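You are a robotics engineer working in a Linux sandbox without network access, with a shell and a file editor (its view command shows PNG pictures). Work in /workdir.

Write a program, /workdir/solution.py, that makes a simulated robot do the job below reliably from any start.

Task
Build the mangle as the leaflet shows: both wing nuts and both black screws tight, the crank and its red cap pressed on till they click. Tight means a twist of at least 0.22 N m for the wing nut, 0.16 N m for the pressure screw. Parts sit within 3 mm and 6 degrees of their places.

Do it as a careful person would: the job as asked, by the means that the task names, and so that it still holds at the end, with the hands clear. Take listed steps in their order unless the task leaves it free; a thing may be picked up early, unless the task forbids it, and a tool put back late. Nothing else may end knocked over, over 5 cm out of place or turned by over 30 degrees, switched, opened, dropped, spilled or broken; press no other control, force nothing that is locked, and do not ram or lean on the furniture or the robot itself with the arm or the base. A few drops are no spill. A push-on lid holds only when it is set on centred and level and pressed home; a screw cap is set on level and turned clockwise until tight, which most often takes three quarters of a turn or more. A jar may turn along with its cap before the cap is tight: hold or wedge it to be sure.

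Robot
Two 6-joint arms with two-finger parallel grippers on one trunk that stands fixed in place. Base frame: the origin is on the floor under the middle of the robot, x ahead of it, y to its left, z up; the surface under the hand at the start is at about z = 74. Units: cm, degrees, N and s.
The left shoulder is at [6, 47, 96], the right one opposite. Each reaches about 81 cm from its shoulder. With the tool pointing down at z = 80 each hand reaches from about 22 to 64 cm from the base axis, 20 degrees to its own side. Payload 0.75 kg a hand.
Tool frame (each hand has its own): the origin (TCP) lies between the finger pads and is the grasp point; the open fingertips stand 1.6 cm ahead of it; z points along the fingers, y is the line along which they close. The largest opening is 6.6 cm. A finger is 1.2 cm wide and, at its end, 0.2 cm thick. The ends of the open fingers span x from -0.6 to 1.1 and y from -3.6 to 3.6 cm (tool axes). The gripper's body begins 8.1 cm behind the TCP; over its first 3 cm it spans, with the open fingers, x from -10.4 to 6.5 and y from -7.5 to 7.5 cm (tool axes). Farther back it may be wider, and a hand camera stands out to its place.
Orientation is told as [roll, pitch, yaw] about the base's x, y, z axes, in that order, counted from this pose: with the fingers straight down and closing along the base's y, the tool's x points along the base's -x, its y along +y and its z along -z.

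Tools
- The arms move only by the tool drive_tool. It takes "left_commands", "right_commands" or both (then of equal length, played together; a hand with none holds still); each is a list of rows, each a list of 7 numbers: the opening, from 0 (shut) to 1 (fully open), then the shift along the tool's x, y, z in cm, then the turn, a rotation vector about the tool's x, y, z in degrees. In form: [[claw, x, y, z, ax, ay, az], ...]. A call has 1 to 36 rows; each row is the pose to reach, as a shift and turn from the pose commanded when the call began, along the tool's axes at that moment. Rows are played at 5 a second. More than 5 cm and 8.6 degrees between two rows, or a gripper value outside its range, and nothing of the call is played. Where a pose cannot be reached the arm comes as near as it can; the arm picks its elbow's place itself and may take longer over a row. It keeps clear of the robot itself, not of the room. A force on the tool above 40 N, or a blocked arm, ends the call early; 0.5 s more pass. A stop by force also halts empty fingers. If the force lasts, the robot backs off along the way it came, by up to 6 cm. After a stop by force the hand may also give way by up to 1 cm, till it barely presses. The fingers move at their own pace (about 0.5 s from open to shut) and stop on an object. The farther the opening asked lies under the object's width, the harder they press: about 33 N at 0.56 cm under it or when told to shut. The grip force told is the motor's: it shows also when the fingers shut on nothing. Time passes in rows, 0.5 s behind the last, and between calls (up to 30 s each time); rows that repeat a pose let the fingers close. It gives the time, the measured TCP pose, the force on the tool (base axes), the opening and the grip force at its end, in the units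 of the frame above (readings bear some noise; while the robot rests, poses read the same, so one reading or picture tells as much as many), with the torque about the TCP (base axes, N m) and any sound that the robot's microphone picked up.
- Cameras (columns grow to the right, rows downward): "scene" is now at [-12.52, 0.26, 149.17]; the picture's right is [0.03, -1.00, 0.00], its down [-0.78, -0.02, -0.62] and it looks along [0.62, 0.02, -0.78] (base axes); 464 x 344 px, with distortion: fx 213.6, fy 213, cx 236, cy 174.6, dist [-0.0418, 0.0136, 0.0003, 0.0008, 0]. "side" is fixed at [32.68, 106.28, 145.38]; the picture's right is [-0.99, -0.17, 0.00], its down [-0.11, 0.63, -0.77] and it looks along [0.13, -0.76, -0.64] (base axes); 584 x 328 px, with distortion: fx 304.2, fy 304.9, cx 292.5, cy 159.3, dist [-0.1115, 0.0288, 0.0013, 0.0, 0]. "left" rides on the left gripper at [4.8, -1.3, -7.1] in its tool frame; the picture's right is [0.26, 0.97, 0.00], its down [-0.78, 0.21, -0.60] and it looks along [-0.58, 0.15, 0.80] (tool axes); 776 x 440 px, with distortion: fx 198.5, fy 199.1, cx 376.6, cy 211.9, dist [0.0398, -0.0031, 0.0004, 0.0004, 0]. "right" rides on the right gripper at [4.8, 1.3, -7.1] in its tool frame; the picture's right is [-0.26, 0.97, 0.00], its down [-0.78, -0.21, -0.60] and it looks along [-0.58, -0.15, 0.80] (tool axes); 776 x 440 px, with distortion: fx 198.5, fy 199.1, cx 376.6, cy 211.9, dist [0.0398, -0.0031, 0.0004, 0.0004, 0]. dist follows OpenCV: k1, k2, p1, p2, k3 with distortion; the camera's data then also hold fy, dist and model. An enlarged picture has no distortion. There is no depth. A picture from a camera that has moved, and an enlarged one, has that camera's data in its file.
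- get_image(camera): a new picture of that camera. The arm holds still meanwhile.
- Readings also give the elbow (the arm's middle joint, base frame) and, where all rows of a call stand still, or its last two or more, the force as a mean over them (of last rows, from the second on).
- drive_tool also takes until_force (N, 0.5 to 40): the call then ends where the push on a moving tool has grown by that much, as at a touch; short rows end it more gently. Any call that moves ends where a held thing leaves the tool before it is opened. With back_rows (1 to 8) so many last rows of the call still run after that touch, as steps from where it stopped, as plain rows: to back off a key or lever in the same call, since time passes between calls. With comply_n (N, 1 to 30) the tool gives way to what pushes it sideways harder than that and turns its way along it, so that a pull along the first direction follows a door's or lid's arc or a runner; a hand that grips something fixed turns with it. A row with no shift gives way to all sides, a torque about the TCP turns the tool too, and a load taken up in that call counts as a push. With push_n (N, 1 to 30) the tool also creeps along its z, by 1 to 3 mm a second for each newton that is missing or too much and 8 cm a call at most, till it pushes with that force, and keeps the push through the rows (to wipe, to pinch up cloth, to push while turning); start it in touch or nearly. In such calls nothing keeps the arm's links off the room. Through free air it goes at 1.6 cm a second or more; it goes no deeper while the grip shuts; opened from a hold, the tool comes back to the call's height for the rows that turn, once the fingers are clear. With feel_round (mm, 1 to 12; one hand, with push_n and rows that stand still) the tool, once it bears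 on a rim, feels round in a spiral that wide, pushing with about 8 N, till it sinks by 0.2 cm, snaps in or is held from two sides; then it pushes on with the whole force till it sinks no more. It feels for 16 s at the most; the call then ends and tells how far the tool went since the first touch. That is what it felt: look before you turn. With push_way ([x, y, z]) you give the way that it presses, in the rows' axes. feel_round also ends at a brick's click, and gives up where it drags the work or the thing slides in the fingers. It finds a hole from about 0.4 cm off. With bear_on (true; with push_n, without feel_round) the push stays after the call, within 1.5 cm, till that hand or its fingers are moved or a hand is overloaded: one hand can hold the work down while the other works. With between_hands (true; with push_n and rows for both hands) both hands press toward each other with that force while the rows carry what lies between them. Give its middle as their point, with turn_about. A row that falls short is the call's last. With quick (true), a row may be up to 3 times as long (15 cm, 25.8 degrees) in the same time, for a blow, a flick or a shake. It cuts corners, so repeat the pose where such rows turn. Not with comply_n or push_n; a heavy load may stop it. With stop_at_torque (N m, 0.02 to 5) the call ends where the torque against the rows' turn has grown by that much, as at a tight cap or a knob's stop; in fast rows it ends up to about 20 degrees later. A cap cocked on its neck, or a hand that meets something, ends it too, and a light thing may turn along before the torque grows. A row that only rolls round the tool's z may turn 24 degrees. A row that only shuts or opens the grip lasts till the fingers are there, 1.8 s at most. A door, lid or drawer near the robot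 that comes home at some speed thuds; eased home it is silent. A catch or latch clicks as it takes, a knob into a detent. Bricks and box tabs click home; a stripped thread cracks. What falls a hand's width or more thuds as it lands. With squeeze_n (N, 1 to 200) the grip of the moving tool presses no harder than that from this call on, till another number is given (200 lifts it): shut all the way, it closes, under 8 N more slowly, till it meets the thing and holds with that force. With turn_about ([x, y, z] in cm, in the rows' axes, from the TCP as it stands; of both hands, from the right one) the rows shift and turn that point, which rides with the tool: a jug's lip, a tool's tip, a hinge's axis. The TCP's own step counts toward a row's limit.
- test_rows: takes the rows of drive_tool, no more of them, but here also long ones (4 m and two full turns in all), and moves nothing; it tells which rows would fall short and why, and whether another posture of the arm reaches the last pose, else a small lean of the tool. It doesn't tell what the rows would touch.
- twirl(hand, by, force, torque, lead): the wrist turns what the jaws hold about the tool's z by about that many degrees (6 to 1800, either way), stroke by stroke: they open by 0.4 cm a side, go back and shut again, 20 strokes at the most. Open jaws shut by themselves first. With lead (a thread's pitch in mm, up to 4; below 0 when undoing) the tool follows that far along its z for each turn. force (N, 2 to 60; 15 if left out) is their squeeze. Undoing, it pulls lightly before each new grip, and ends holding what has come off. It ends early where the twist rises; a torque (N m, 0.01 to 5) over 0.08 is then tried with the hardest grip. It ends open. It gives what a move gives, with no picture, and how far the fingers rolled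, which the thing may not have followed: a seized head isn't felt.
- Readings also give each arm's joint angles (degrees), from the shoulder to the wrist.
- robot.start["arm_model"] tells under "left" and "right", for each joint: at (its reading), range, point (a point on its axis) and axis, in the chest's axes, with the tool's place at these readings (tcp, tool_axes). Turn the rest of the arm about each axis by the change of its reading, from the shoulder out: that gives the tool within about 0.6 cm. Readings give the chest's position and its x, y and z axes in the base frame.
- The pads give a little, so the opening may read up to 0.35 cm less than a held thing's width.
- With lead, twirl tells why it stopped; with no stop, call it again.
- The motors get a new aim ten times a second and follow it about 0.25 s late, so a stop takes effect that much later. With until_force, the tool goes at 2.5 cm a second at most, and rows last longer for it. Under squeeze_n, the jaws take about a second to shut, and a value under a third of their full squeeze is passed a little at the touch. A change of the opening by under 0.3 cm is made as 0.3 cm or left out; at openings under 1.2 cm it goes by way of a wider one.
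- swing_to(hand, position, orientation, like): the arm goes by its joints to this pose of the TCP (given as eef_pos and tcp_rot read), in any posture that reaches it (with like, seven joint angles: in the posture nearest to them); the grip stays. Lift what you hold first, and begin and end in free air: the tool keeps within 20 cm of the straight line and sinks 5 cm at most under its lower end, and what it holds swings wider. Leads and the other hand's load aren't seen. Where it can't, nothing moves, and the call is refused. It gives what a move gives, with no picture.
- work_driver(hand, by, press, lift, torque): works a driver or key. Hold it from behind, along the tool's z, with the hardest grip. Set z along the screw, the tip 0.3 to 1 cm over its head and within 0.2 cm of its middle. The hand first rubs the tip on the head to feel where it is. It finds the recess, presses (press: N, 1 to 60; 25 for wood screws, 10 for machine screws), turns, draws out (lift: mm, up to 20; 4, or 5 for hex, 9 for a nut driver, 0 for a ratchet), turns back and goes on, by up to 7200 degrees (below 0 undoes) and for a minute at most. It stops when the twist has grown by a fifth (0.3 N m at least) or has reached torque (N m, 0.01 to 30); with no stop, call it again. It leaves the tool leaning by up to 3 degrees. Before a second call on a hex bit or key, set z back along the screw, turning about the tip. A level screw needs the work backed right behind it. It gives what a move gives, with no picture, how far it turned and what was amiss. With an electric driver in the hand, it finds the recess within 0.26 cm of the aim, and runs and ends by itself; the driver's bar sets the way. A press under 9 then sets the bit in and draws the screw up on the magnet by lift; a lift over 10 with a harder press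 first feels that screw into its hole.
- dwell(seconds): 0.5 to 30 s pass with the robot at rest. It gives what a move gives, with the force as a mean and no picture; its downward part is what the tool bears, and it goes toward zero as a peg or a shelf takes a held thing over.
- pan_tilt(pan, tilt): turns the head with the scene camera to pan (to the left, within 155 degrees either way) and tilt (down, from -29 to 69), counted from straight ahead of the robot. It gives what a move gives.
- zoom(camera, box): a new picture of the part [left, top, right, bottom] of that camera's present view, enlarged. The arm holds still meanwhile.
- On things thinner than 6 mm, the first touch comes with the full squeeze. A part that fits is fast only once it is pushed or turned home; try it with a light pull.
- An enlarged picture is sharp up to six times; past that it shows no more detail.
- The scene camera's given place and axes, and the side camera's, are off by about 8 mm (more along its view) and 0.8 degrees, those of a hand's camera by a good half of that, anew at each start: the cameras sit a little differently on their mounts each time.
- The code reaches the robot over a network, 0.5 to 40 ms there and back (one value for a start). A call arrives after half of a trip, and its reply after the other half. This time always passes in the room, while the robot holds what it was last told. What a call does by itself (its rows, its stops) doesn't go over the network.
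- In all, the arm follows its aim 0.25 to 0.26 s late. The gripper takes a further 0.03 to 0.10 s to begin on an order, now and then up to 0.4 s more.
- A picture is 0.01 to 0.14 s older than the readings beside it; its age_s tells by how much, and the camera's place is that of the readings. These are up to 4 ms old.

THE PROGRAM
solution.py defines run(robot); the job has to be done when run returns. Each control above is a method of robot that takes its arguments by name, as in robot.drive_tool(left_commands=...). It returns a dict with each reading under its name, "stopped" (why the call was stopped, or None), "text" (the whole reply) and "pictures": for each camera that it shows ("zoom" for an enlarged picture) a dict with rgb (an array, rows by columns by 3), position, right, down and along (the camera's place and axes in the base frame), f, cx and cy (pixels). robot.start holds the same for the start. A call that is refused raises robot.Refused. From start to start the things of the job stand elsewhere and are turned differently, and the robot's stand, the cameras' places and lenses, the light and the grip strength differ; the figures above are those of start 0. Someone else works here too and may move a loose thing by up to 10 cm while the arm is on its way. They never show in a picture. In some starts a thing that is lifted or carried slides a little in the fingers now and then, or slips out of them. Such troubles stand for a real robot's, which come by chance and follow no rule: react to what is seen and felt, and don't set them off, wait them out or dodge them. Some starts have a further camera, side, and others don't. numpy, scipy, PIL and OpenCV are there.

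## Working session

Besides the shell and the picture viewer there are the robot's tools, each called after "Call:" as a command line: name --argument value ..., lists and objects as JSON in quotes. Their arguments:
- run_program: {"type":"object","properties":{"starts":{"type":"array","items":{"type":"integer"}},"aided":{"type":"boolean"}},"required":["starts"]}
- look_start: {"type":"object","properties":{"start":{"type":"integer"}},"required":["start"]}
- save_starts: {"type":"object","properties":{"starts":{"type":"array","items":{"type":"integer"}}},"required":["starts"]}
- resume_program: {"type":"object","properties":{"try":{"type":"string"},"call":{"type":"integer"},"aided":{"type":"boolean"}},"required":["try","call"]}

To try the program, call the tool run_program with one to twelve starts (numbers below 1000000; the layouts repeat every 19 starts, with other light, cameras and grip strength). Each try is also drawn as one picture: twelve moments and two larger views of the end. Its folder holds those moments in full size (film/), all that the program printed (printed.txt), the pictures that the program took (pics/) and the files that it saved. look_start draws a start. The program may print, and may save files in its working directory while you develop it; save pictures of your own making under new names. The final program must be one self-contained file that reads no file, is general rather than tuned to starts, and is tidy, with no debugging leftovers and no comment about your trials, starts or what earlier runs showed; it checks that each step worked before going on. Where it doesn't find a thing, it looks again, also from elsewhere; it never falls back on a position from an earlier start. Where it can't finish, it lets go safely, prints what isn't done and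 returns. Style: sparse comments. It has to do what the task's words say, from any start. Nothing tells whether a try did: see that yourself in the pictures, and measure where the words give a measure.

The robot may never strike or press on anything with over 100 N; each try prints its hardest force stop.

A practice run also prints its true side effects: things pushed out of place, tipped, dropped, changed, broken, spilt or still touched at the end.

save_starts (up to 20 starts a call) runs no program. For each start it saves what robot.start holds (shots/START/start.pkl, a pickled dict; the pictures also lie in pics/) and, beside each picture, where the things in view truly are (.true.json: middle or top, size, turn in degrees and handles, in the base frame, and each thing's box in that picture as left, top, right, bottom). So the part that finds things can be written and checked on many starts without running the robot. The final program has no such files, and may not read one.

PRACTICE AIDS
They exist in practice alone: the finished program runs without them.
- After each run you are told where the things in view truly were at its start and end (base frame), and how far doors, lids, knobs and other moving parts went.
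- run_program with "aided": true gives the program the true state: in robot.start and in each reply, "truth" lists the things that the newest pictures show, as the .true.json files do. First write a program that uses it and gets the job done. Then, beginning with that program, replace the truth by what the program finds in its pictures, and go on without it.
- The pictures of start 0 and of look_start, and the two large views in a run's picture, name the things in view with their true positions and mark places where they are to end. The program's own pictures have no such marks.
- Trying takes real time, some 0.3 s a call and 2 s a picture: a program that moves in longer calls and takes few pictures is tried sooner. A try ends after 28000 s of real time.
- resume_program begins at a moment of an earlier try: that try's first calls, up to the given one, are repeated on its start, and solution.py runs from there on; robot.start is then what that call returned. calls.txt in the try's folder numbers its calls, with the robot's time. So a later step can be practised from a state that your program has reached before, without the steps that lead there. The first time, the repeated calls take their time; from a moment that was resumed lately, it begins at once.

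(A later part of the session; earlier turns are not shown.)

```bash
cd /workdir/dev; sed -n 1,420p hands.py
```

```text
from arm import *

# ---------------------------------------------------------------- finding, taking and setting down

ROUND = [(0, 0, yaw) for yaw in range(0, 360, 20)]
ACROSS_X, ACROSS_Y = [(0, 0, 90), (0, 0, -90)], [(0, 0, 0), (0, 0, 180)]

# squeeze, height of the fingertips, and the places and bearings of the grasps
HOLDS = {
    'pan': (40, 0.6, [(0, y, yaw) for yaw in (0, 180) for y in (-4.85, 4.85)]),
    'brass bearing': (20, 0.9, ACROSS_X),
    'red bearing': (20, 1.1, ACROSS_X),
    'drive roller': (40, -1.0, ACROSS_Y),
    'blue roller': (40, -1.0, ACROSS_Y),
    'spring': (15, 1.3, ROUND),
    'button': (20, 0.55, ROUND),
    'top bar': (40, 0.3, ACROSS_Y),
    'wing nut': (25, 0.3, ACROSS_Y),
    'screw': (25, KNOB_Z + 0.05, [(0, 0, yaw) for yaw in range(0, 360, 60)]),
    'block': (40, 1.4, ACROSS_Y),
    'board': (40, 0.15, [(0, 1.1, 0), (0, 1.1, 180)]),
    'crank': (40, 0.35, [(0, 0, 180)]),
    'cap': (40, 0.25, ROUND),
}
FLANGES = [(k * 0.985, 0, yaw) for k in (1, -1) for yaw in (0, 180)]
MORE_HOLDS = {
    'pan': [(x, k * 4.85, yaw) for x in (-4, 4) for k in (1, -1) for yaw in (0, 180)]
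    + [(k * 8.35, 0, yaw) for k in (1, -1) for yaw in (90, -90)],
    'brass bearing': FLANGES, 'red bearing': FLANGES, 'wing nut': [(0, 0, yaw) for yaw in (25, -25, 155, -155, 90, -90)],
    'crank': [(0, 0, 0)], 'board': [(x, 1.1, yaw) for x in (-2.5, 2.5) for yaw in (0, 180)],
}
LEANS = (0, 12, 24, 35, 45, -12, -24, -35, -45)
FITTING_LEANS = {'pan': (15,), 'drive roller': (15,), 'blue roller': (15,), 'crank': (-20, -30), 'cap': (-20, -30)}
PADS = shift(PAD_X, 0, TIP - 0.6)
OVERTURNED = shift(0, 0, 0.97) @ turn(0, 180, 0)
IN_SLOTS = ('brass bearing', 'red bearing', 'spring', 'button')


def span(name, G):
    """How wide a thing is between the pads."""
    return {'pan': 0.3, 'top bar': 2.6, 'screw': 3.15, 'crank': 2.3}.get(name) or np.ptp(KINDS[name].shape.vertices @ G[:3, 1])


def widths(name, T, P, turns):
    """How wide a thing at T is between the pads of a tool at P, with the tool turned about the vertical."""
    if name == 'pan':
        return np.full(len(turns), span(name, inv(T) @ P))
    solids = (apply(T, solid)[:, :2] - (P @ PADS)[:2, 3] for solid in KINDS[name].shape.solids)
    rims = (p[ConvexHull(p).vertices] @ (1, 1j) for p in solids)
    points = np.concatenate([np.linspace(p, np.roll(p, 1), 25).ravel() for p in rims])
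    across = np.outer(np.exp(-1j * np.radians(yaw_of(P[:, 1:]) + np.array(turns))), points)
    return np.array([np.ptp(np.r_[0, p.real[np.abs(p.imag) < 0.65]]) for p in across])


def steady(name, T, G):
    """Whether a thing meets the pads squarely; else it turns as they close."""
    found = widths(name, T, T @ G, (0, -8, 8))
    return found[0] < found.min() + 0.03


def grasp(x, y, tip, yaw, lean=0.0, pad=PAD_X):
    """The tool's pose, in a thing's frame, with the fingertips at a height."""
    return upright(x, y, tip + 0.6, yaw, lean) @ shift(-pad, 0, 0.6 - TIP)


END_GRASPS = [OVERTURNED @ grasp(k * 10.5, 0.1, 0.33, 90 - 90 * j, -45 * j * k) for j in (1, -1) for k in (1, -1)]


def grasps(name):
    """The grasps for fitting a thing."""
    _, tip, places = HOLDS[name]
    leans = (0, 12, 24) if name in IN_SLOTS else FITTING_LEANS.get(name, (0,))
    found = [grasp(x, y, tip + 0.004 * abs(lean) * (tip < 1.5 and KINDS[name].size < 6), yaw, lean,
                   0.0 if name in ('wing nut', 'screw') else PAD_X) for lean in leans for x, y, yaw in places]
    return [turn(roll, 0, 0) @ G for roll in (0, 12, -12, 24, -24, 34, -34) for G in found] if 'roller' in name else found


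def shifting_grasps(name, T, lean):
    """The grasps on a thing, however it lies, that lean so far from the vertical."""
    _, tip, places = HOLDS[name]
    found = []
    for x, y, yaw in places + MORE_HOLDS.get(name, []):
        P = upright(x, y, tip + 0.6, yaw)
        up = (T @ P)[2]
        if abs(up[1]) < 0.45:
            P = P @ turn(0, math.degrees(math.atan2(-up[0], -up[2])) - lean, 0)
            found.append(pose(T[2, :3] * (0.004 * abs(lean) + max(TABLE + 0.85 - up[3], 0))) @ P @ shift(-PAD_X, 0, 0.6 - TIP))
    return found


def rough_grasps(name, T, lean):
    """Grasps on a small thing from all sides, and from those at which it is narrowest."""
    if KINDS[name].size > 6:
        return []
    x, y, z = apply(T, (4.76, 0, 4.6) if name == 'crank' else (0, 0, HOLDS[name][1] + 0.6))
    yaws = yaw_of(T[:, 2:]) + np.arange(0, 360, 5)
    found = widths(name, T, grasp(x, y, z, 0), yaws)
    narrowest = (found == ndimage.minimum_filter1d(found, 7, mode='wrap')) & (np.ptp(found) > 0.1)
    yaws = yaws[(narrowest | (np.arange(len(yaws)) % 3 == 0)) & (found < OPEN - 1)]
    found = [inv(T) @ grasp(x, y, max(z - 0.6, TABLE + 0.25) + 0.004 * abs(lean), yaw, lean) for yaw in yaws]
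    return [G for G in found if span(name, G) < OPEN - 1 and all(
        finger.distance(apply(inv(P), KINDS[name].cloud)).min() > 0.15 for finger, P in fingers(G, span(name, G) + 0.9))]


def standing(kind, rest, G):
    """The turn about its own axis with which a thing in a grasp can be set down in a pose of rest, or None."""
    spins = range(0, 360, kind.period) if kind.period else (0, 90 - yaw_of(G[:, 1:]), 270 - yaw_of(G[:, 1:]))
    ups = ((S, kind.rests[rest][2] @ S @ G) for S in (turn(0, 0, spin) for spin in spins))
    return next((S for S, up in ups if abs(up[1]) < 0.15 and up[2] < -0.53), None)


def turning_grasps(name, T, rests):
    """The grasps with which a thing can be turned far, from how it lies into one of some poses of rest."""
    return [G for make in (shifting_grasps, rough_grasps) for lean in (45, -45) if rests for G in make(name, T, lean)
            if any(standing(KINDS[name], rest, G) is not None for rest in rests) and steady(name, T, G)]


def undoing(T, P):
    """The poses of a tool at P that backs a screw at T out of the first turn of its thread."""
    return [T @ shift(0, 0, 0.003 * a) @ turn(0, 0, a) @ inv(T) @ P for a in range(8, 97, 8)]


def swivel_arc(place, G):
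    """The tool's poses as a board that is held by one end comes down from standing on the other, and swivels in the pads."""
    k, pivot = np.sign(G[0, 3]), shift(PAD_X, 0, TIP - 0.3)
    foot, way = shift(-k * 11.8, 0, 0), -k * np.sign(G[1, 1])
    return [place @ foot @ turn(0, -k * (80 - 77 * s), 0) @ inv(foot) @ G @ pivot @ turn(0, 90 * way * s, 0) @ inv(pivot)
            for s in np.linspace(0, 1, 13)]


def backed(T, distance):
    return T @ shift(0, 0, -distance)


class Hands:
    def __init__(self, robot):
        self.robot, self.world = robot, World()
        self.left, self.right = (Arm(robot, side, self.world) for side in ('left', 'right'))
        self.busy, self.scene_tint = None, None
        self.unrest, self.dice = 0.0, np.random.default_rng(0)

    def use(self, arm):
        """Gives one arm the room above the table."""
        if self.busy not in (None, arm):
            self.stand_aside(self.busy)
        self.busy = arm

    def stand_aside(self, arm, far=False):
        k = 1 if arm is self.left else -1
        arm.travel(upright(15, k * 78, 108, k * 70) if far else upright(35, k * 43, 104))
        self.busy = None

    def overview(self):
        """The whole table as the scene camera sees it, with both arms out of its way."""
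        for arm in sorted((self.left, self.right), key=lambda a: a is not self.busy):
            self.stand_aside(arm, far=True)
        self.robot.pan_tilt(pan=14, tilt=52)
        whole = View(self.robot.get_image(camera='scene')['pictures']['scene'])
        tiles = []
        for near, far in ((21, 50), (45, 78)):
            for y in range(-38, 90, 30):
                uv = whole.project(apply(inv(whole.told), box(near, far, y - 18, y + 18, TABLE, TABLE + 2)))
                window = np.r_[np.maximum(uv.min(0), 0), np.minimum(uv.max(0), (whole.w, whole.h))]
                if (window[2:] - window[:2]).min() > 25:
                    tiles.append(View(self.robot.zoom(camera='scene', box=[int(v) for v in window])['pictures']['zoom']))
        if self.scene_tint is None:
            self.scene_tint = table_tint(whole, whole.told)
        view = View(stitch(whole, tiles), self.scene_tint)
        return Sight(view, self.world.head, whole.told, inv(whole.told) @ view.told)

    def survey(self):
        world, whole = self.world, self.overview()
        world.outline_table(whole)
        world.take_stock(whole, LARGE)
        if not world.all('frame'):
            raise Trouble('the frame is not to be seen')
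        world.calibrate()
        world.outline_leaflet(whole)
        world.take_stock(whole, SMALL)
        world.calibrate()
        self.log('survey', whole, world.things)  #DBG
        middle = apply(world.frame.T, (0, 0, 6))
        small = np.mean([t.T[:3, 3] for t in world.things if t.kind.size < 6] or [middle], axis=0)
        for arm, aims in ((self.right, (0.6 * middle + 0.4 * small, small, 0.3 * middle + 0.7 * small)),
                          (self.left, (middle + (0, 12, 0), middle, middle))):
            best = 0.0
            for aim, roll, lean in zip(aims, (0, 70, -70), (35, 15, 45)):
                self.face(arm, aim, 30, lean, roll)
                sight = arm.look()
                fit = find_mount(sight.view, inv(arm.told_mount), arm.opening)
                if fit.score > best:
                    best, arm.mount = fit.score, inv(fit.T)
                if arm.tint is None:
                    arm.tint = table_tint(sight.view, sight.camera)
                sight.view.balance(arm.tint)
                sight.lens, sight.screens = arm.mount, fingers(inv(arm.mount), arm.opening)
                self.register(sight, world.things)
                world.take_stock(sight, middle=aim, half=22)
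                self.log(f'calibrate {arm.side} mount {fit.score:.2f} {np.round(arm.errors, 1)}', sight, world.things)  #DBG
        world.outline_table(whole)
        world.outline_leaflet(whole)

    def face(self, arm, point, distance, lean=30, roll=0, bearing=None):
        """Points the hand's camera at a place, from as near to the asked side as the arm can."""
        self.use(arm)
        if bearing is None:
            bearing = math.degrees(math.atan2(*(point - arm.chain.base)[1::-1]))
        cloud = self.world.cloud(arm=arm)
        for more, farther in ((m, f) for f in (0, 6, 12, 20) for m in (0, 10, 20, 30)):
            T = upright(*point, bearing, min(lean + more, 60)) @ turn(0, 0, roll) @ shift(-2.5, 0, 7 - distance - farther)
            if arm.solve(T, slack=2) is not None and arm.room(T, cloud, OPEN, arm.load()).min() > 3:
                return arm.travel(T, OPEN)
        raise Trouble('no place to look from')

    def glance(self, arm, point, half, *view):
        """A picture of a place from a side, or None if the hand does not get there."""
        try:
            self.face(arm, point, *view)
            return arm.look(point, half)
        except Bump:
            self.back_off()
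        except Trouble:
            pass

    def register(self, sight, things):
        """Fits the things on the table that are well in view, the largest first, and learns from them."""
        for thing in sorted((t for t in things if t.mark and t.name != 'rack'), key=lambda t: -len(t.kind.cloud)):
            X = inv(sight.camera) @ thing.T
            if X[2, 3] < 3 or sight.view.f[0] * thing.kind.size / np.linalg.norm(X[:3, 3]) < 11:
                continue
            prior = self.world.leeway(sight, X, 0.25, 1.5)
            radius = 3 * math.sqrt(np.linalg.inv(prior).diagonal()[:3].max())
            if radius > 0.5 * thing.kind.size + 0.6:
                continue
            fit = self.world.track(sight, thing, prior, radius)
            if fit.score > 0.33 and fit.count > 60:
                self.world.note(sight, thing, fit)
                if radius > 1.5:
                    self.world.calibrate()
        self.world.calibrate()

    def sight_of(self, arm, thing, margin):
        return arm.look(apply(thing.T, thing.shape.middle), 0.5 * np.linalg.norm(thing.kind.high - thing.kind.low) + margin)

    def spot(self, arm, thing, reach=1.6, turned=None):
        """Finds a thing on the table exactly, from where the hand is. False if it is not near its place."""
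        kind = thing.kind
        sight = self.sight_of(arm, thing, reach + 1)
        step = 12 if kind.size < 6 else 4
        count = round((turned or step) / step)
        yaws, rest = step * np.arange(-count, count + 1), pose(thing.T[2, 3] * EZ, thing.T[:3, :3])
        own = [t for t in self.world.things if t is thing or t.within(thing) and thing.name != 'frame']
        score, fit = self.world.find(sight, kind, apply(thing.T, thing.shape.middle), reach, own, yaws, rest)
        if score < 0.3:
            self.log(f'spot weak {score:.2f}')  #DBG
            fit = self.world.polish(sight, kind, thing.T, self.world.screens(sight, own))
        self.log(f'spot {thing.name} {score:.2f} edges {fit.score:.2f}', sight, [thing], fit)  #DBG
        expected = gap(sight.camera @ fit.T, thing.T)[0] < 0.6
        if score < 0.45 and (fit.score < (0.27 if expected else 0.4) or fit.count < 60):
            return False
        self.adopt(sight, thing, fit)
        return True

    def locate(self, arm, guesses=()):
        """Finds the frame exactly from where the hand is, at its known place or near one of some guesses."""
        world, frame, sight = self.world, self.world.frame, arm.look()
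        tries = []
        for mark in [frame.mark] + [Mark(F) for F in guesses]:
            frame.mark = mark
            X = inv(sight.camera) @ frame.T
            prior = world.leeway(sight, X, 0.5, 2.0) if guesses else 2 * world.leeway(sight, X, 0.12, 0.4)
            tries.append((world.track(sight, frame, prior, 0.8 if guesses else 0.4), mark))
        fit, frame.mark = max(tries, key=lambda t: t[0].score)
        before = arm.T  #DBG
        if fit.score > 0.37 and fit.count > 300 or fit.score > 0.52 and fit.count > 200:
            self.adopt(sight, frame, fit)
        elif guesses or fit.score < 0.22 and fit.count > 150:
            self.log(f'locate failed {fit.score:.2f} n {fit.count}', sight, [frame], fit)  #DBG
            raise Lost(frame)
        else:
            self.recall(arm)
        self.log(f'locate {fit.score:.2f} n {fit.count} fix {untwist(inv(before) @ arm.T)}', sight, [frame], fit)  #DBG
        return sight

    def recall(self, arm):
        """Takes the arm's true pose from its sighting of the frame in the most similar posture."""
        frame = self.world.frame
        known = [(q, X) for rig, q, X, _, _, mark in self.world.sightings if rig is arm and mark is frame.mark]
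        q, X = min(known, key=lambda k: np.abs(k[0] - arm.q).max(), default=(arm.q + 99, None))
        if np.abs(q - arm.q).max() < 25:
            arm.fix = frame.T @ inv(arm.forward(q) @ X)

    def inspect(self, arm, thing, guesses=()):
        """Finds how a thing sits in the frame: near its known place, or near one of some guesses. Gives the score."""
        self.locate(arm)
        known = thing.seat
        sight = self.sight_of(arm, thing, 1.0 + max([gap(known, T)[0] + 1 for T in guesses], default=0))
        tries = []
        for thing.seat in [known, *guesses]:
            A = carry(pose(R=(inv(thing.T) @ self.world.frame.T)[:3, :3]))
            play = np.array([0.15, 0.15, 0.3, 2.0, 2.0, 1.5]) * (1 if thing.seat is known else 3)
            tries.append(self.world.track(sight, thing, np.linalg.inv(A @ np.diag(play) ** 2 @ A.T), 3 * play[0]))
        fit = max(tries, key=lambda f: f.score * min(f.count / 60, 1) + 0.08 * (f is tries[0]))
        seat, thing.seat = inv(thing.host.T) @ sight.camera @ fit.T, known
        self.log(f'inspect {thing.name} {fit.score:.2f} n {fit.count} off {(seat - thing.seat)[:3, 3]} {rotvec(seat @ inv(thing.seat))} of {np.array([f.score for f in tries])}', sight, [thing], fit)  #DBG
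        if fit.score > 0.3:
            thing.seat = seat
        return fit.score

    def adopt(self, sight, thing, fit):
        """Takes a fit as a thing's place on the table, and as the arm's true pose hereabouts."""
        seen = sight.camera @ fit.T
        if not thing.kind.period:
            spin = turn(0, 0, yaw_of(inv(seen) @ thing.T))
            fit.T, seen = fit.T @ spin, seen @ spin
        d, w = gap(thing.T, levelled(seen, thing.T))
        if thing.mark is None or d > 0.35 or w * thing.kind.size > 15 or not self.world.sighted(thing.mark):
            thing.lay(levelled(seen, thing.T))
        self.world.note(sight, thing, fit)
        self.world.calibrate(1)
        sight.rig.fix = thing.T @ inv(sight.camera @ fit.T) @ sight.rig.fix

    def rate(self, arm, T, cloud, opening, load=(), hover=6.0, slack=1.0):
        """How good a pose is to go down to: None if it is out of reach or too close to other things."""
        if arm.spare(T) < slack:
            return None
        qs = [arm.solve(P, slack=slack) for P in (T, backed(T, hover))]
        if any(q is None or abs(q[4]) < 12 or abs(q[3]) > 125 for q in qs):
            return None
        room = np.min([arm.room(backed(T, d), cloud, opening, load) for d in (0, hover / 2, hover)], axis=0)
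        if room[0] < 0.5 or room[1] < 0.2:
            return None
        return (min(room[0], 2.5) + 2 * min(room[1], 1.0) + 0.5 * min(arm.spare(T), 4) - angle(T[:3, 2], -EZ) / 15
                - (abs(qs[0][5]) / 110) ** 2 + self.unrest * self.dice.normal())

    def options(self, arm, thing, candidates, place=None, first=False):
        """The grasps that can be made on a thing, the best first, each with the opening to come with."""
        cloud = self.world.cloud(self.world.parts_of(thing) if thing.name != 'block' else [thing])
        found = []
        for G in candidates:
            for extra in (1.8, 0.9):
                opening = min(span(thing.name, G) + extra, OPEN)
                value = self.rate(arm, (thing.T if place is None else place) @ G, cloud, opening)
                if value is not None:
                    found.append((value + extra, G, opening))
            if found and first:
                break
        return sorted(found, key=lambda f: -f[0])

    def take(self, arm, thing, G, opening):
        """Grips a thing and lifts it a little. False if it has to be planned anew."""
        self.use(arm)
        planned = thing.T @ G
        views = [backed(planned, h) @ shift(x, 0, 0) for h, x in ((11, 6), (8, 7), (10, 0), (8, 0)) if thing.kind.size > 5]
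        cloud, wide = self.world.cloud(), max(opening, 4.6)
        arm.travel(next((P for P in views if arm.solve(P) is not None and arm.room(P, cloud, wide).min() > 1.5),
                        backed(planned, 6)), wide)
        if not (self.inspect(arm, thing) > 0.3 if thing.within(self.world.frame) else self.spot(arm, thing)):
            raise Lost
        T = thing.T @ G
        if gap(T, planned)[0] > 1.5 or self.rate(arm, T, self.world.cloud([thing]), opening, slack=0.4) is None:
            return False
        arm.claw = opening / OPEN
        clear = min(TIP - apply(inv(G), thing.shape.vertices)[:, 2].min(), 2.0) + 0.5
        if views:
            arm.line(backed(T, 6))
        arm.line(backed(T, clear))
        arm.settle(backed(T, clear), 0.15, tries=2)
        arm.line(backed(T, 0.3), 0.6)
        arm.settle(T, 0.08, tries=3)
        arm.claw = 0.0
        arm.relax(0.6, squeeze_n=HOLDS[thing.name][0])
        self.log(f'take {thing.name} {arm.side} miss {np.round(untwist(inv(T) @ arm.T), 2)} opening {arm.opening} settle {arm.misses}')  #DBG
        if not max(widths(thing.name, thing.T, T, range(-30, 31, 10)).min() - 0.45, 0.08) < arm.opening < span(thing.name, G) + 0.45:
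            arm.grip(opening)
            arm.line(backed(T, 6))
            return False
        seat = inv(G)
        seat[[0, 2], 3] += (inv(arm.T) @ T)[[0, 2], 3]
        thing.source, thing.grasp, thing.width = thing.T, G, arm.opening
        thing.attach(arm, seat)
        if thing.name == 'screw' and thing.source[2, 3] > TABLE + 8:
            arm.trace(undoing(thing.T, arm.T), False)
        arm.line(self.above(arm, arm.T, 4.0))
        return True

    def above(self, arm, T, height):
        """A pose straight above another, or drawn in toward the shoulder where the reach ends."""
        inward = unit((arm.chain.base - T[:3, 3]) * (1, 1, 0))
        poses = (pose(inward * d + height * EZ) @ T for d in np.arange(0, 6, 0.5))
        return next((P for P in poses if arm.solve(P, slack=0.4, fixed=True) is not None), T)

    def free_map(self, points):
        """A function that gives the distance of places on the table from some points and from the edge."""
        low, size = np.array([10, -70]), np.array([320, 720])
        taken = np.ones(size, bool)
        cells = np.round((points[:, :2] - low) * 4).astype(int)
        taken[tuple(cells[((cells >= 0) & (cells < size)).all(1)].T)] = False
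        grid = np.moveaxis(np.mgrid[:size[0], :size[1]], 0, 2).reshape(-1, 2) / 4 + low
        free = np.minimum(ndimage.distance_transform_edt(taken) / 4, self.world.inland(grid).reshape(size) + 0.7)
        return lambda p: free[tuple(np.moveaxis(np.clip(np.round((p[..., :2] - low) * 4).astype(int), 0, size - 1), -1, 0))]

    def fitter(self, thing):
        """The arm that puts a thing in."""
        return self.right if thing.name in ('crank', 'cap') else self.left

    def free_places(self, thing, rest, avoid=None, leftward=0.0):
        """Poses on the table where a thing would lie clear of all others, and how handy they are for its fitter."""
        kind, cloud = thing.kind, self.world.cloud(self.world.parts_of(thing))
        free = self.free_map(cloud if avoid is None else np.vstack([cloud, avoid]))
        tall = cloud[cloud[:, 2] > TABLE + 8]
        grid = np.mgrid[22:64:1.5, -36:96:1.5].reshape(2, -1).T
        spare = 60.0 - np.linalg.norm(grid - self.fitter(thing).chain.base[:2], axis=1)
        apart = cKDTree(tall[:, :2]).query(grid)[0]
        merit = (0.6 * np.minimum(spare - 0.3 * kind.size, 3.5) + 0.4 * np.minimum(apart, 11) + leftward * np.minimum(grid[:, 1], 70)
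                 - 0.02 * np.linalg.norm(grid - thing.T[:2, 3], axis=1) - 0.2 * np.maximum(spare - 32, 0))
        poses, merits = [], []
        for yaw in range(0, 360, 30 if kind.size < 6 else 15):
            lying = turn(0, 0, yaw) @ kind.rests[rest]
            outline = apply(lying, kind.cloud)[:, :2]
```

```bash
cd /workdir/dev; sed -n 420,717p hands.py
```

```text
            outline = apply(lying, kind.cloud)[:, :2]
            outline = outline[np.unique(np.round(outline / 0.8), axis=0, return_index=True)[1]]
            room = free(grid[:, None] + outline).min(1)
            poses.append(np.tile(lying, ((room > 1.8).sum(), 1, 1)))
            poses[-1][:, :2, 3] = grid[room > 1.8]
            merits.append((merit + 0.7 * np.minimum(room, 4))[room > 1.8])
        return np.vstack(poses), np.concatenate(merits)

    def plan_shift(self, thing, usable, **wishes):
        """Chooses an arm, a grasp and a place for a thing, with the thing as near to upright as can be.
        The place is a usable one, or one where it can be turned further, or else one from which its fitter can go on."""
        kind, upright_now = thing.kind, thing.T[2, 2] > 0.99
        for any_way in (False, True):
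            makers = [shifting_grasps, rough_grasps] if any_way or not upright_now else [shifting_grasps]
            every = [(value - 2 * (not square) - (make is rough_grasps), arm, G, opening)
                     for make in makers for lean in LEANS + (50, 56) * any_way for candidates in [make(thing.name, thing.T, lean)]
                     for arm in (self.left, self.right)
                     for value, G, opening in self.options(arm, thing, candidates)[:5 if upright_now else None]
                     for square in [steady(thing.name, thing.T, G)] if square or upright_now or any_way]
            for rest in sorted(kind.on_table, key=lambda n: -kind.rests[n][2, 2]):
                fair = [(*way, S) for way in every for S in [standing(kind, rest, way[2])] if S is not None]
                plan = fair and self.match_place(thing, fair, *self.free_places(thing, rest, **wishes), usable)
                if plan:
                    return plan
        return None

    def match_place(self, thing, ways, places, merits, usable):
        cloud = self.world.cloud(self.world.parts_of(thing))
        values = np.full((len(ways), len(places) + 1), -np.inf)
        for row, (value, arm, G, _, S) in zip(values[:, :-1], ways):
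            tools = places @ (S @ G)
            spare = arm.chain.upper + arm.chain.fore - np.linalg.norm(tools[:, :3] @ (0, 0, -arm.chain.hand, 1) - arm.chain.base, axis=1)
            aim = np.einsum('ij,ij->i', tools[:, :2, 0], places[:, :2, 3] - arm.chain.base[:2]) / (81 - spare)
            row[spare > 1.3] = (0.6 * value + merits + 0.4 * np.minimum(spare, 4) - 0.5 * aim)[spare > 1.3]
        for test in (lambda place: usable(place) or self.can_turn(thing, place),
                     lambda place: self.can_shift(thing, [self.fitter(thing)], place)):
            left = values.copy()
            for _ in range(200):
                i, j = np.unravel_index(left.argmax(), left.shape)
                if np.isinf(left[i, j]):
                    break
                _, arm, G, opening, S = ways[i]
                near = np.abs(places[:, :2, 3] - places[j, :2, 3]).max(1) < 2
                same = near & (np.abs(places[:, :3, :3] - places[j, :3, :3]).max((1, 2)) < 0.15)
                if self.rate(arm, places[j] @ S @ G, cloud, opening, hover=4.0) is None:
                    left[i, :-1][same] = -np.inf
                elif test(places[j]):
                    return arm, G, opening, places[j] @ S
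                else:
                    left[:, :-1][:, same if thing.kind.period or abs(places[j, 2, 2]) < 0.99 else near] = -np.inf
        return None

    def can_turn(self, thing, place):
        """Whether a thing that lay at a place could be taken so as to be set down more upright."""
        least = max(place[2, 2] + 0.1, 0.99 if place[2, 2] > -0.15 else -0.1)
        rests = [n for n in thing.kind.on_table if thing.kind.rests[n][2, 2] > least]
        candidates = END_GRASPS if thing.name == 'board' and rests else turning_grasps(thing.name, place, rests)
        return any(value > -2 for arm in (self.left, self.right) for value, _, _ in self.options(arm, thing, candidates, place))

    def can_shift(self, thing, arms=None, place=None):
        T = thing.T if place is None else place
        return any(self.options(arm, thing, shifting_grasps(thing.name, T, lean), T, True)
                   for lean in LEANS for arm in arms or (self.left, self.right))

    def landing(self, arm, thing, place, cloud, opening):
        """The tool's pose for setting a thing down; one that has turned far in the pads rights itself on the table."""
        poses = (place @ blend(inv(thing.seat), thing.grasp, share) for share in (0, 0.5, 1))
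        return next((T for T in poses if self.rate(arm, T, cloud, opening, hover=4.0, slack=0.5) is not None), None)

    def set_down(self, arm, thing, place, opening):
        """Sets a held thing on the table."""
        cloud = self.world.cloud(self.world.parts_of(thing))
        for look in (True, False):
            T = self.landing(arm, thing, place, cloud, opening)
            if T is None:
                return False
            droop = max(np.min(apply(place, thing.shape.vertices)[:, 2]) - np.min(apply(T @ thing.seat, thing.shape.vertices)[:, 2]), 0)
            if look:
                arm.travel(self.above(arm, T, 3.5 + droop))
                self.holds(arm, thing)
        arm.line(raised(T, 0.7 + droop))
        arm.line(raised(T, -0.1), 0.3)
        arm.settle(raised(T, -0.1), 0.2, tries=1)
        seen = arm.T @ inv(T) @ place
        arm.grip(opening)
        thing.lay(levelled(seen, place))
        arm.line(backed(arm.T, 4.0))
        return True

    def put_back(self, arm, thing):
        """Sets a held thing down to take it anew: a roller where it lay, a screw on its side, others at a free place."""
        cloud = self.world.cloud(self.world.parts_of(thing))
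        opening = min(span(thing.name, thing.grasp) + 0.9, OPEN)
        places = [thing.source] if 'roller' in thing.name and thing.source[2, 3] < TABLE + 3 else []
        for rest in thing.kind.on_table:
            found, merits = self.free_places(thing, rest)
            places += list(found[np.argsort(-merits)[:600]])
        tries = (place for place in places if self.landing(arm, thing, place, cloud, opening) is not None)
        if not any(self.set_down(arm, thing, place, opening) for place in islice(tries, 3)):
            raise Trouble(f'no place to set down the {thing.name}')

    def holds(self, arm, thing, sight=None):
        """Checks that a thing is still in the hand, and finds how it sits there."""
        if arm.opening < max(thing.width - 0.55, 0.08):
            raise Lost
        sight, seat = sight or self.sight_of(arm, thing, 1.0), thing.seat
        A, along = carry(inv(seat)), 0.005 if thing.kind.size > 5 else 0.04
        loose, tight = (np.linalg.inv(A @ np.diag(s) ** 2 @ A.T) for s in ([0.25, 0.04, 0.2, 1.0, 4.0, 1.0],
                                                                         [along, 0.03, 0.04, 0.4, 0.6, 0.4]))
        fit, slid = self.world.track(sight, thing, tight, 0.1), [self.world.track(sight, thing, loose, 0.35)]
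        for tilt in (-45, -30, -15, 15, 30, 45) if max(fit.score, slid[0].score) < 0.33 else ():
            thing.seat = PADS @ turn(0, tilt, 0) @ inv(PADS) @ seat
            slid.append(self.world.track(sight, thing, loose, 0.5))
        slid, thing.seat = max(slid, key=lambda f: f.score * (f.count > 0.5 * fit.count)), seat
        self.log(f'holds {thing.name} {fit.score:.2f} {untwist(sight.lens @ fit.T @ inv(thing.seat))} {slid.score:.2f} {untwist(sight.lens @ slid.T @ inv(thing.seat))}', sight, [thing], slid if slid.score > fit.score + 0.06 else fit)  #DBG
        if slid.score > fit.score + (0.06 if thing.kind.size > 5 else 0.025):
            fit = slid
        if fit.score > 0.25:
            thing.seat = sight.lens @ fit.T

    def back_off(self):
        """Draws the working hand back after a stop."""
        arm = self.busy or self.left
        self.log('back off')  #DBG
        with suppress(Bump, Lost, Trouble):
            if not arm.load() and arm.opening < 4:
                arm.grip(arm.opening + 1.0)
            straight = not arm.load() and arm.solve(backed(arm.T, 3), slack=0.4) is not None
            arm.line(backed(arm.T, 3) if straight else self.above(arm, arm.T, 3))

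    def persist(self, thing, action, what):
        """Repeats an action till it works, with ever more varied plans, and looks for the thing whenever it is lost."""
        for attempt in range(8):
            self.unrest = 0.4 * max(attempt - 1, 0)
            try:
                if action():
                    self.unrest = 0.0
                    return
            except (Bump, Barred) as error:
                self.log(f'note {error!r}')  #DBG
                self.back_off()
            except Lost as lost:
                self.regain(lost.args[0] if lost.args else thing)
        raise Trouble(f'could not {what} the {thing.name}')

    def plan_overturn(self, board):
        """The arm, the grasp, the place and the way down to it for turning a board back on its underside, or None."""
        cloud = self.world.cloud([board])
        ways = [(arm, G) for arm in (self.left, self.right) for _, G, _ in self.options(arm, board, END_GRASPS)]
        places, merits = self.free_places(board, 0)
        for n, (arm, G) in product(np.argsort(-merits)[:400], ways):
            arc = swivel_arc(places[n], G)
            if all(self.rate(arm, P, cloud, 5.0, hover=3.0) is not None for P in arc[::-3]):
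                return arm, G, places[n], arc
        return None

    def overturn(self, board, arm, G, place, arc):
        if self.take(arm, board, G, 5.4):
            arm.travel(self.above(arm, arc[0], 3.0))
            self.holds(arm, board)
            arm.line(arc[0], 0.7)
            arm.grip(0, 8)
            arm.trace(arc, False)
            arm.grip(5.0)
            board.lay(place)
            arm.line(backed(arm.T, 3.0))
            if not self.examine(arm, board):
                raise Lost
        return board.T[2, 2] > 0

    def side_up(self, arm, board):
        """The two sides of a board look alike, but for the bevel at the corners of its tongue. In doubt it counts as overturned."""
        sides, scores = sorted((board.T, board.T @ OVERTURNED), key=lambda T: -T[2, 2]), np.zeros(2)
        for k in (1, -1):
            corner = apply(board.T, (k * 8.5, 3.0, 0.5))
            for bearing in (math.degrees(math.atan2(*(board.T[:2, :2] @ (-k, -0.6))[::-1])), None):
                sight = self.glance(arm, corner, 3.5, 12, 35, 0, bearing)
                if sight:
                    others = self.world.screens(sight, [board])
                    fits = [self.world.polish(sight, board.kind, T, others, 0.4) for T in sides]
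                    scores = np.maximum(scores, [fit.score for fit in fits])
                    self.log(f'side {bearing} {[(round(f.score, 2), f.count) for f in fits]}', sight, [board], fits[0])  #DBG
                    break
        board.lay(sides[int(scores[0] < scores[1] + 0.07)])

    def drag(self, thing):
        """Presses the shut fingers on a thing that no grasp gets at, and draws it to where it has more room."""
        cloud, own = self.world.cloud(self.world.parts_of(thing)), apply(thing.T, thing.kind.cloud)
        others, middle = cKDTree(cloud), apply(thing.T, thing.shape.middle)
        ways = [rot((0, 0, a)) @ EX * 7 for a in range(0, 360, 20)]
        ways = [way for way in ways if self.world.inland(middle + way)[0] > 3]
        ways.sort(key=lambda way: -sum(min(others.query(own + s * way)[0].min(), 8 * s) / s for s in (0.15, 0.3, 0.6, 1)))
        for way, along in product(ways[:4], (0, 0.35, -0.35, 0.7, -0.7)):
            spot = middle + along * thing.kind.size * thing.T[:3, 0]
            apart = np.linalg.norm((own - spot)[:, :2], axis=1)
            spot[2] = own[apart < apart.min() + 0.7, 2].max()
            touches = [upright(*spot, yaw, lean) @ shift(-PAD_X, 0, -TIP) for _, _, yaw in ROUND for lean in (0, 20, 40)]
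            found = [(min(values), arm, T) for arm in (self.left, self.right) for T in touches
                     for values in [[self.rate(arm, P, cloud, 0.0) for P in (T, pose(way) @ T)]] if None not in values]
            if found:
                break
        else:
            raise Trouble(f'no way to move the {thing.name}')
        _, arm, T = max(found, key=lambda f: f[0])
        self.use(arm)
        arm.travel(backed(T, 5), 0.0)
        arm.line(raised(T, 0.5))
        arm.trace([pose(s * way - depth * EZ) @ T for depth, s in [(0, 0), (0.4, 0)] + [(0.7, s / 8) for s in range(9)]], False)
        self.log(f'drag {thing.name} {arm.side} {way} {along} lean {angle(T[:3, 2], -EZ):.0f} {(arm.T - T)[:3, 3] - way} f {arm.force}')  #DBG
        arm.line(self.above(arm, arm.T, 3.0))
        thing.lay(pose(0.8 * way) @ thing.T)
        if not self.examine(arm, thing):
            raise Lost

    def shift_thing(self, thing, usable, **wishes):
        """Moves a thing to another place on the table; where it may not have come to lie as planned, looks at it."""
        def action():
            if isinstance(thing.host, Arm):
                self.put_back(thing.host, thing)
            plan = thing.name == 'board' and thing.T[2, 2] < -0.9 and self.plan_overturn(thing)
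            if plan:
                self.log(f'overturn {plan[0].side} {plan[2][:3, 3]}')  #DBG
                return self.overturn(thing, *plan)
            plan = self.plan_shift(thing, usable, **wishes)
            if plan is None:
                return self.drag(thing)
            arm, G, opening, place = plan
            self.log(f'shift {thing.name} by {arm.side} to {np.round(place[:2, 3])} {yaw_of(place):.0f} lean {angle((thing.T @ G)[:3, 2], -EZ):.0f} tilt {angle(thing.T[:3, 2], EZ):.0f} to {angle(place[:3, 2], EZ):.0f} span {widths(thing.name, thing.T, thing.T @ G, [0])[0]:.1f} {span(thing.name, G):.1f}')  #DBG
            sure = min(thing.T[2, 2], place[2, 2]) > 0.99 and steady(thing.name, thing.T, G)
            done = self.take(arm, thing, G, opening) and self.set_down(arm, thing, place, opening)
            if not sure and thing.mark and thing.kind.size < 6 and not self.examine(arm, thing):
                raise Lost
            return done
        self.persist(thing, action, 'move')

    def bring(self, thing, wanted):
        """Shifts a thing till its fitter can take it with one of the wanted grasps; gives those it can."""
        for _ in range(8):
            found = self.options(self.fitter(thing), thing, wanted)
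            if found:
                return found
            self.shift_thing(thing, lambda place: self.options(self.fitter(thing), thing, wanted, place, True))
        raise Trouble(f'the {thing.name} could not be brought within reach')

    def examine(self, arm, thing):
        """Finds how a thing lies near its known place, from above and from the side that the frame leaves free."""
        world, middle, sights = self.world, apply(thing.T, thing.shape.middle), []
        toward = world.frame.T[:3, 3] - middle
        free = math.degrees(math.atan2(*toward[1::-1])) if 1 < np.linalg.norm(toward[:2]) < 25 else None
        for views in ([(0, 0, None)], [(40, 0, free), (40, 90, None)]):
            tries = (self.glance(arm, middle, thing.kind.size + 4.5, thing.kind.size + 13, *view) for view in views)
            sights += islice(filter(None, tries), 1)
        if not sights:
            return False
        score = world.search(sights, thing, middle, 2.5)
        for sight in sights:  #DBG
            self.log(f'search {thing.name} {score:.2f} {thing.T[:3, 3]} {thing.T[2, :3]} {world.values}', sight, [thing])  #DBG
        if score > 0.33 and thing.name == 'cap':
            world.find_bore(sights, thing)
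            self.log(f'bore {world.values}')  #DBG
        if score > 0.33 and thing.name == 'board':
            self.side_up(arm, thing)
        if score > 0.33 and thing.name != 'frame' and world.touches(thing, thing.T):
            world.find_perch(sights[0], thing)
            self.log(f'search perch {thing.T[:3, 3]} {thing.T[2, :3]}', sights[0], [thing])  #DBG
        return score > 0.33

    def recover(self, thing):
        """Looks for a thing that has left the hand or its place: nearby, then all over the table."""
        world, arm = self.world, self.busy or self.left
        where = arm.trail if thing.carried_by(arm) else thing.T
        thing.lay(flat(*where[:2, 3], thing.kind.rests[0][2, 3], yaw_of(thing.T)))
        last = thing.T[:3, 3]
        self.log(f'recover {thing.name} near {last}')  #DBG
        if arm.opening < OPEN - 0.5:
            arm.grip(min(arm.opening + 1.0, OPEN))
        for look, roll in enumerate((0, 90, 0, -90, 45)):
            if look == 2 and world.search([self.overview()], thing, np.array([48.0, 22.0]), (26, 72)) < 0.3:
                continue
            place = thing.T[:3, 3] if look == 2 else last
            arm = min((self.left, self.right), key=lambda a: np.linalg.norm(place - a.chain.base) - 15 * (a is arm))
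            sight = self.glance(arm, place, 12 + thing.kind.size, 16 + thing.kind.size + 2 * look, 15, roll)
            score = world.search([sight], thing, place, 14) if sight else 0
            self.log(f'search {thing.name} {score:.2f} {thing.T[:3, 3]} {thing.T[2, :3]}')  #DBG
            if score > 0.27 and self.examine(arm, thing):
                return True
        return False

    def regain(self, thing):
        arm, frame = self.busy or self.left, self.world.frame
        if thing.host is arm and thing.source[2, 3] > TABLE + 8 and gap(arm.trail @ thing.seat, thing.source)[0] < 12:
            thing.attach(frame, inv(frame.T) @ thing.source)
        if isinstance(thing.host, Thing) and thing.within(frame):
            self.back_off()
            if self.inspect(arm, thing) > 0.3:
                return
        if not self.recover(thing):
            raise Trouble(f'lost the {thing.name}')
```

```bash
cd /workdir/dev; sed -n 240,345p job.py
```

```text
    def press(self, arm, goal, out, most):
        """Pushes toward a goal, harder and harder, till it clicks."""
        with suppress(Bump):
            for force in range(6, most + 1, 3):
                if arm.clicks or self.height(arm, goal, out) < -0.7:
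                    break
                arm.push(raised(goal, self.height(arm, goal, out) - 0.1, out), -out, force)
                self.log(f'  push {force} {self.world.frame.T[:3, :3].T @ (arm.T - goal)[:3, 3]} {gap(arm.T, goal)[1]:.1f} f {self.world.frame.T[:3, :3].T @ arm.force}')  #DBG
        arm.push(arm.T, -out, 0)

    def press_home(self, arm, thing, seat, goal):
        """Presses a thing on the shaft; where the pads would slip first, the fingertips press on its face."""
        out, arm.clicks = self.axes(seat)[2], 0
        face, narrow = (HUB, 1.7) if thing.name == 'crank' else (thing.kind.high[2], 0.0)
        tips = raised(goal, face - apply(inv(thing.seat), FINGERS[0].vertices)[:, 2].min(), out)
        self.lower(arm, goal, 0.3, out)
        self.press(arm, goal, out, 18)
        self.release(arm, thing, seat.T)
        for _ in range(4):
            if not arm.clicks:
                arm.grip(narrow)
                arm.line(raised(tips, 1.2, out))
                arm.settle(raised(tips, 0.8, out), 0.1, tries=3, up=out)
                self.lower(arm, tips, 0.1, out)
                self.press(arm, tips, out, 39)
                arm.line(backed(arm.T, 3))
            if arm.clicks:
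                return True
            if not self.seated(arm, thing, seat) and not thing.within(self.world.frame):
                return False
        raise Trouble(f'the {thing.name} does not click')

    def wind(self, thing, pads):
        """Turns a held nut or screw stroke by stroke; gives the turns made, and whether it has come tight."""
        arm, (stroke, wide, tight, expected, _), idle, turned = self.left, WINDINGS[thing.name], [], 0.0
        start = arm.chain.sign * arm.q[5]

        def done():
            return arm.chain.sign * arm.q[5] - start

        while turned < 360 * (expected + 2):
            if arm.roll(stroke - done(), stop_at_torque=0.45 * tight)['stopped']:
                arm.grip(0, 40)
                for _ in range(12):
                    arm.send([arm.command @ turn(0, 0, 2.5)] * 2)
                    self.log(f'  step {done():.1f} {arm.moment[2] - np.median(idle or [0.08]):.2f} f {arm.force} o {arm.opening}')  #DBG
                    if arm.moment[2] - np.median(idle or [0.08]) > 1.4 * tight:
                        return (turned + done()) / 360, True
                if done() < stroke - 20:
                    continue
            else:
                idle = (idle + [arm.moment[2]])[:5]
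            self.log(f'  stroke {turned + done():.0f} m {arm.moment[2]} f {arm.force} o {arm.opening} {arm.T[:3, 3] - pads(turned / 360)}')  #DBG
            back = stroke * round(done() / stroke)
            turned, start = turned + done(), start + done() - back
            if abs(arm.force[2]) > 4:
                arm.relax()
            arm.grip(wide)
            arm.roll(-back)
            goal = pose(pads(turned / 360), arm.T[:3, :3])
            if arm.miss(goal, [(0, 0, 0)]) > 0.2:
                arm.settle(goal, 0.15, tries=2)
            arm.grip(0, 15)
        return turned / 360, False

    def tighten(self, thing, foot):
        """Winds a nut or a screw down to a place. Unless it comes tight after the due turns, a picture has to show it there."""
        arm, frame, total = self.left, self.world.frame, 0.0
        stroke, wide, _, expected, tip = WINDINGS[thing.name]

        def pads(turns):
            return apply(frame.T, foot + (0, 0, tip + TIP + PITCH * max(expected - total - turns, 0) * (thing.name == 'screw')))

        def action():
            nonlocal total
            if not thing.within(frame) and not thing.carried_by(arm):
                raise Trouble(f'the {thing.name} has come off')
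            if not thing.carried_by(arm):
                self.use(arm)
                T = self.rolled(pose(pads(0), DOWN), -stroke / 2)
                T = turn(0, 0, -wrap(yaw_of(T[:, 1:]) - yaw_of(thing.T[:, 1:]), thing.kind.period) * (thing.name != 'screw')) @ T
                arm.travel(backed(pose(pads(0), T[:3, :3]), 5), wide + 0.2)
                self.locate(arm)
                T = pose(pads(0), T[:3, :3])
                arm.line(backed(T, 1.5))
                arm.settle(T, 0.1, tries=3)
                arm.grip(0, 15)
                arm.line(raised(arm.T, -0.2))
            thing.attach(frame, flat(*foot, yaw_of(inv(frame.T) @ thing.T)))
            before = yaw_of(inv(thing.T) @ arm.T)
            turns, tight = self.wind(thing, pads)
            total += turns
            self.log(f'turns {turns:.2f} {tight}')  #DBG
            arm.relax()
            arm.grip(wide)
            thing.seat = flat(*foot, yaw_of(inv(frame.T) @ arm.T) - before + 30 * (thing.name != 'screw'))
            arm.line(self.above(arm, arm.T, 4.0))
            self.stack(arm)  #DBG
            return tight and (abs(total - expected) < 1 or self.seated(arm, thing, Seat(thing.seat, 0.7, 4.0), (0, -20, 20), 0.4))
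        self.persist(thing, action, 'tighten')

    def rolled(self, T, angle):
        """A pose turned about the tool's axis so that the left arm's last joint is at an angle."""
        arm = self.left
        P = next(P for P in (T, T @ turn(0, 0, 90)) if arm.solve(P) is not None)
```

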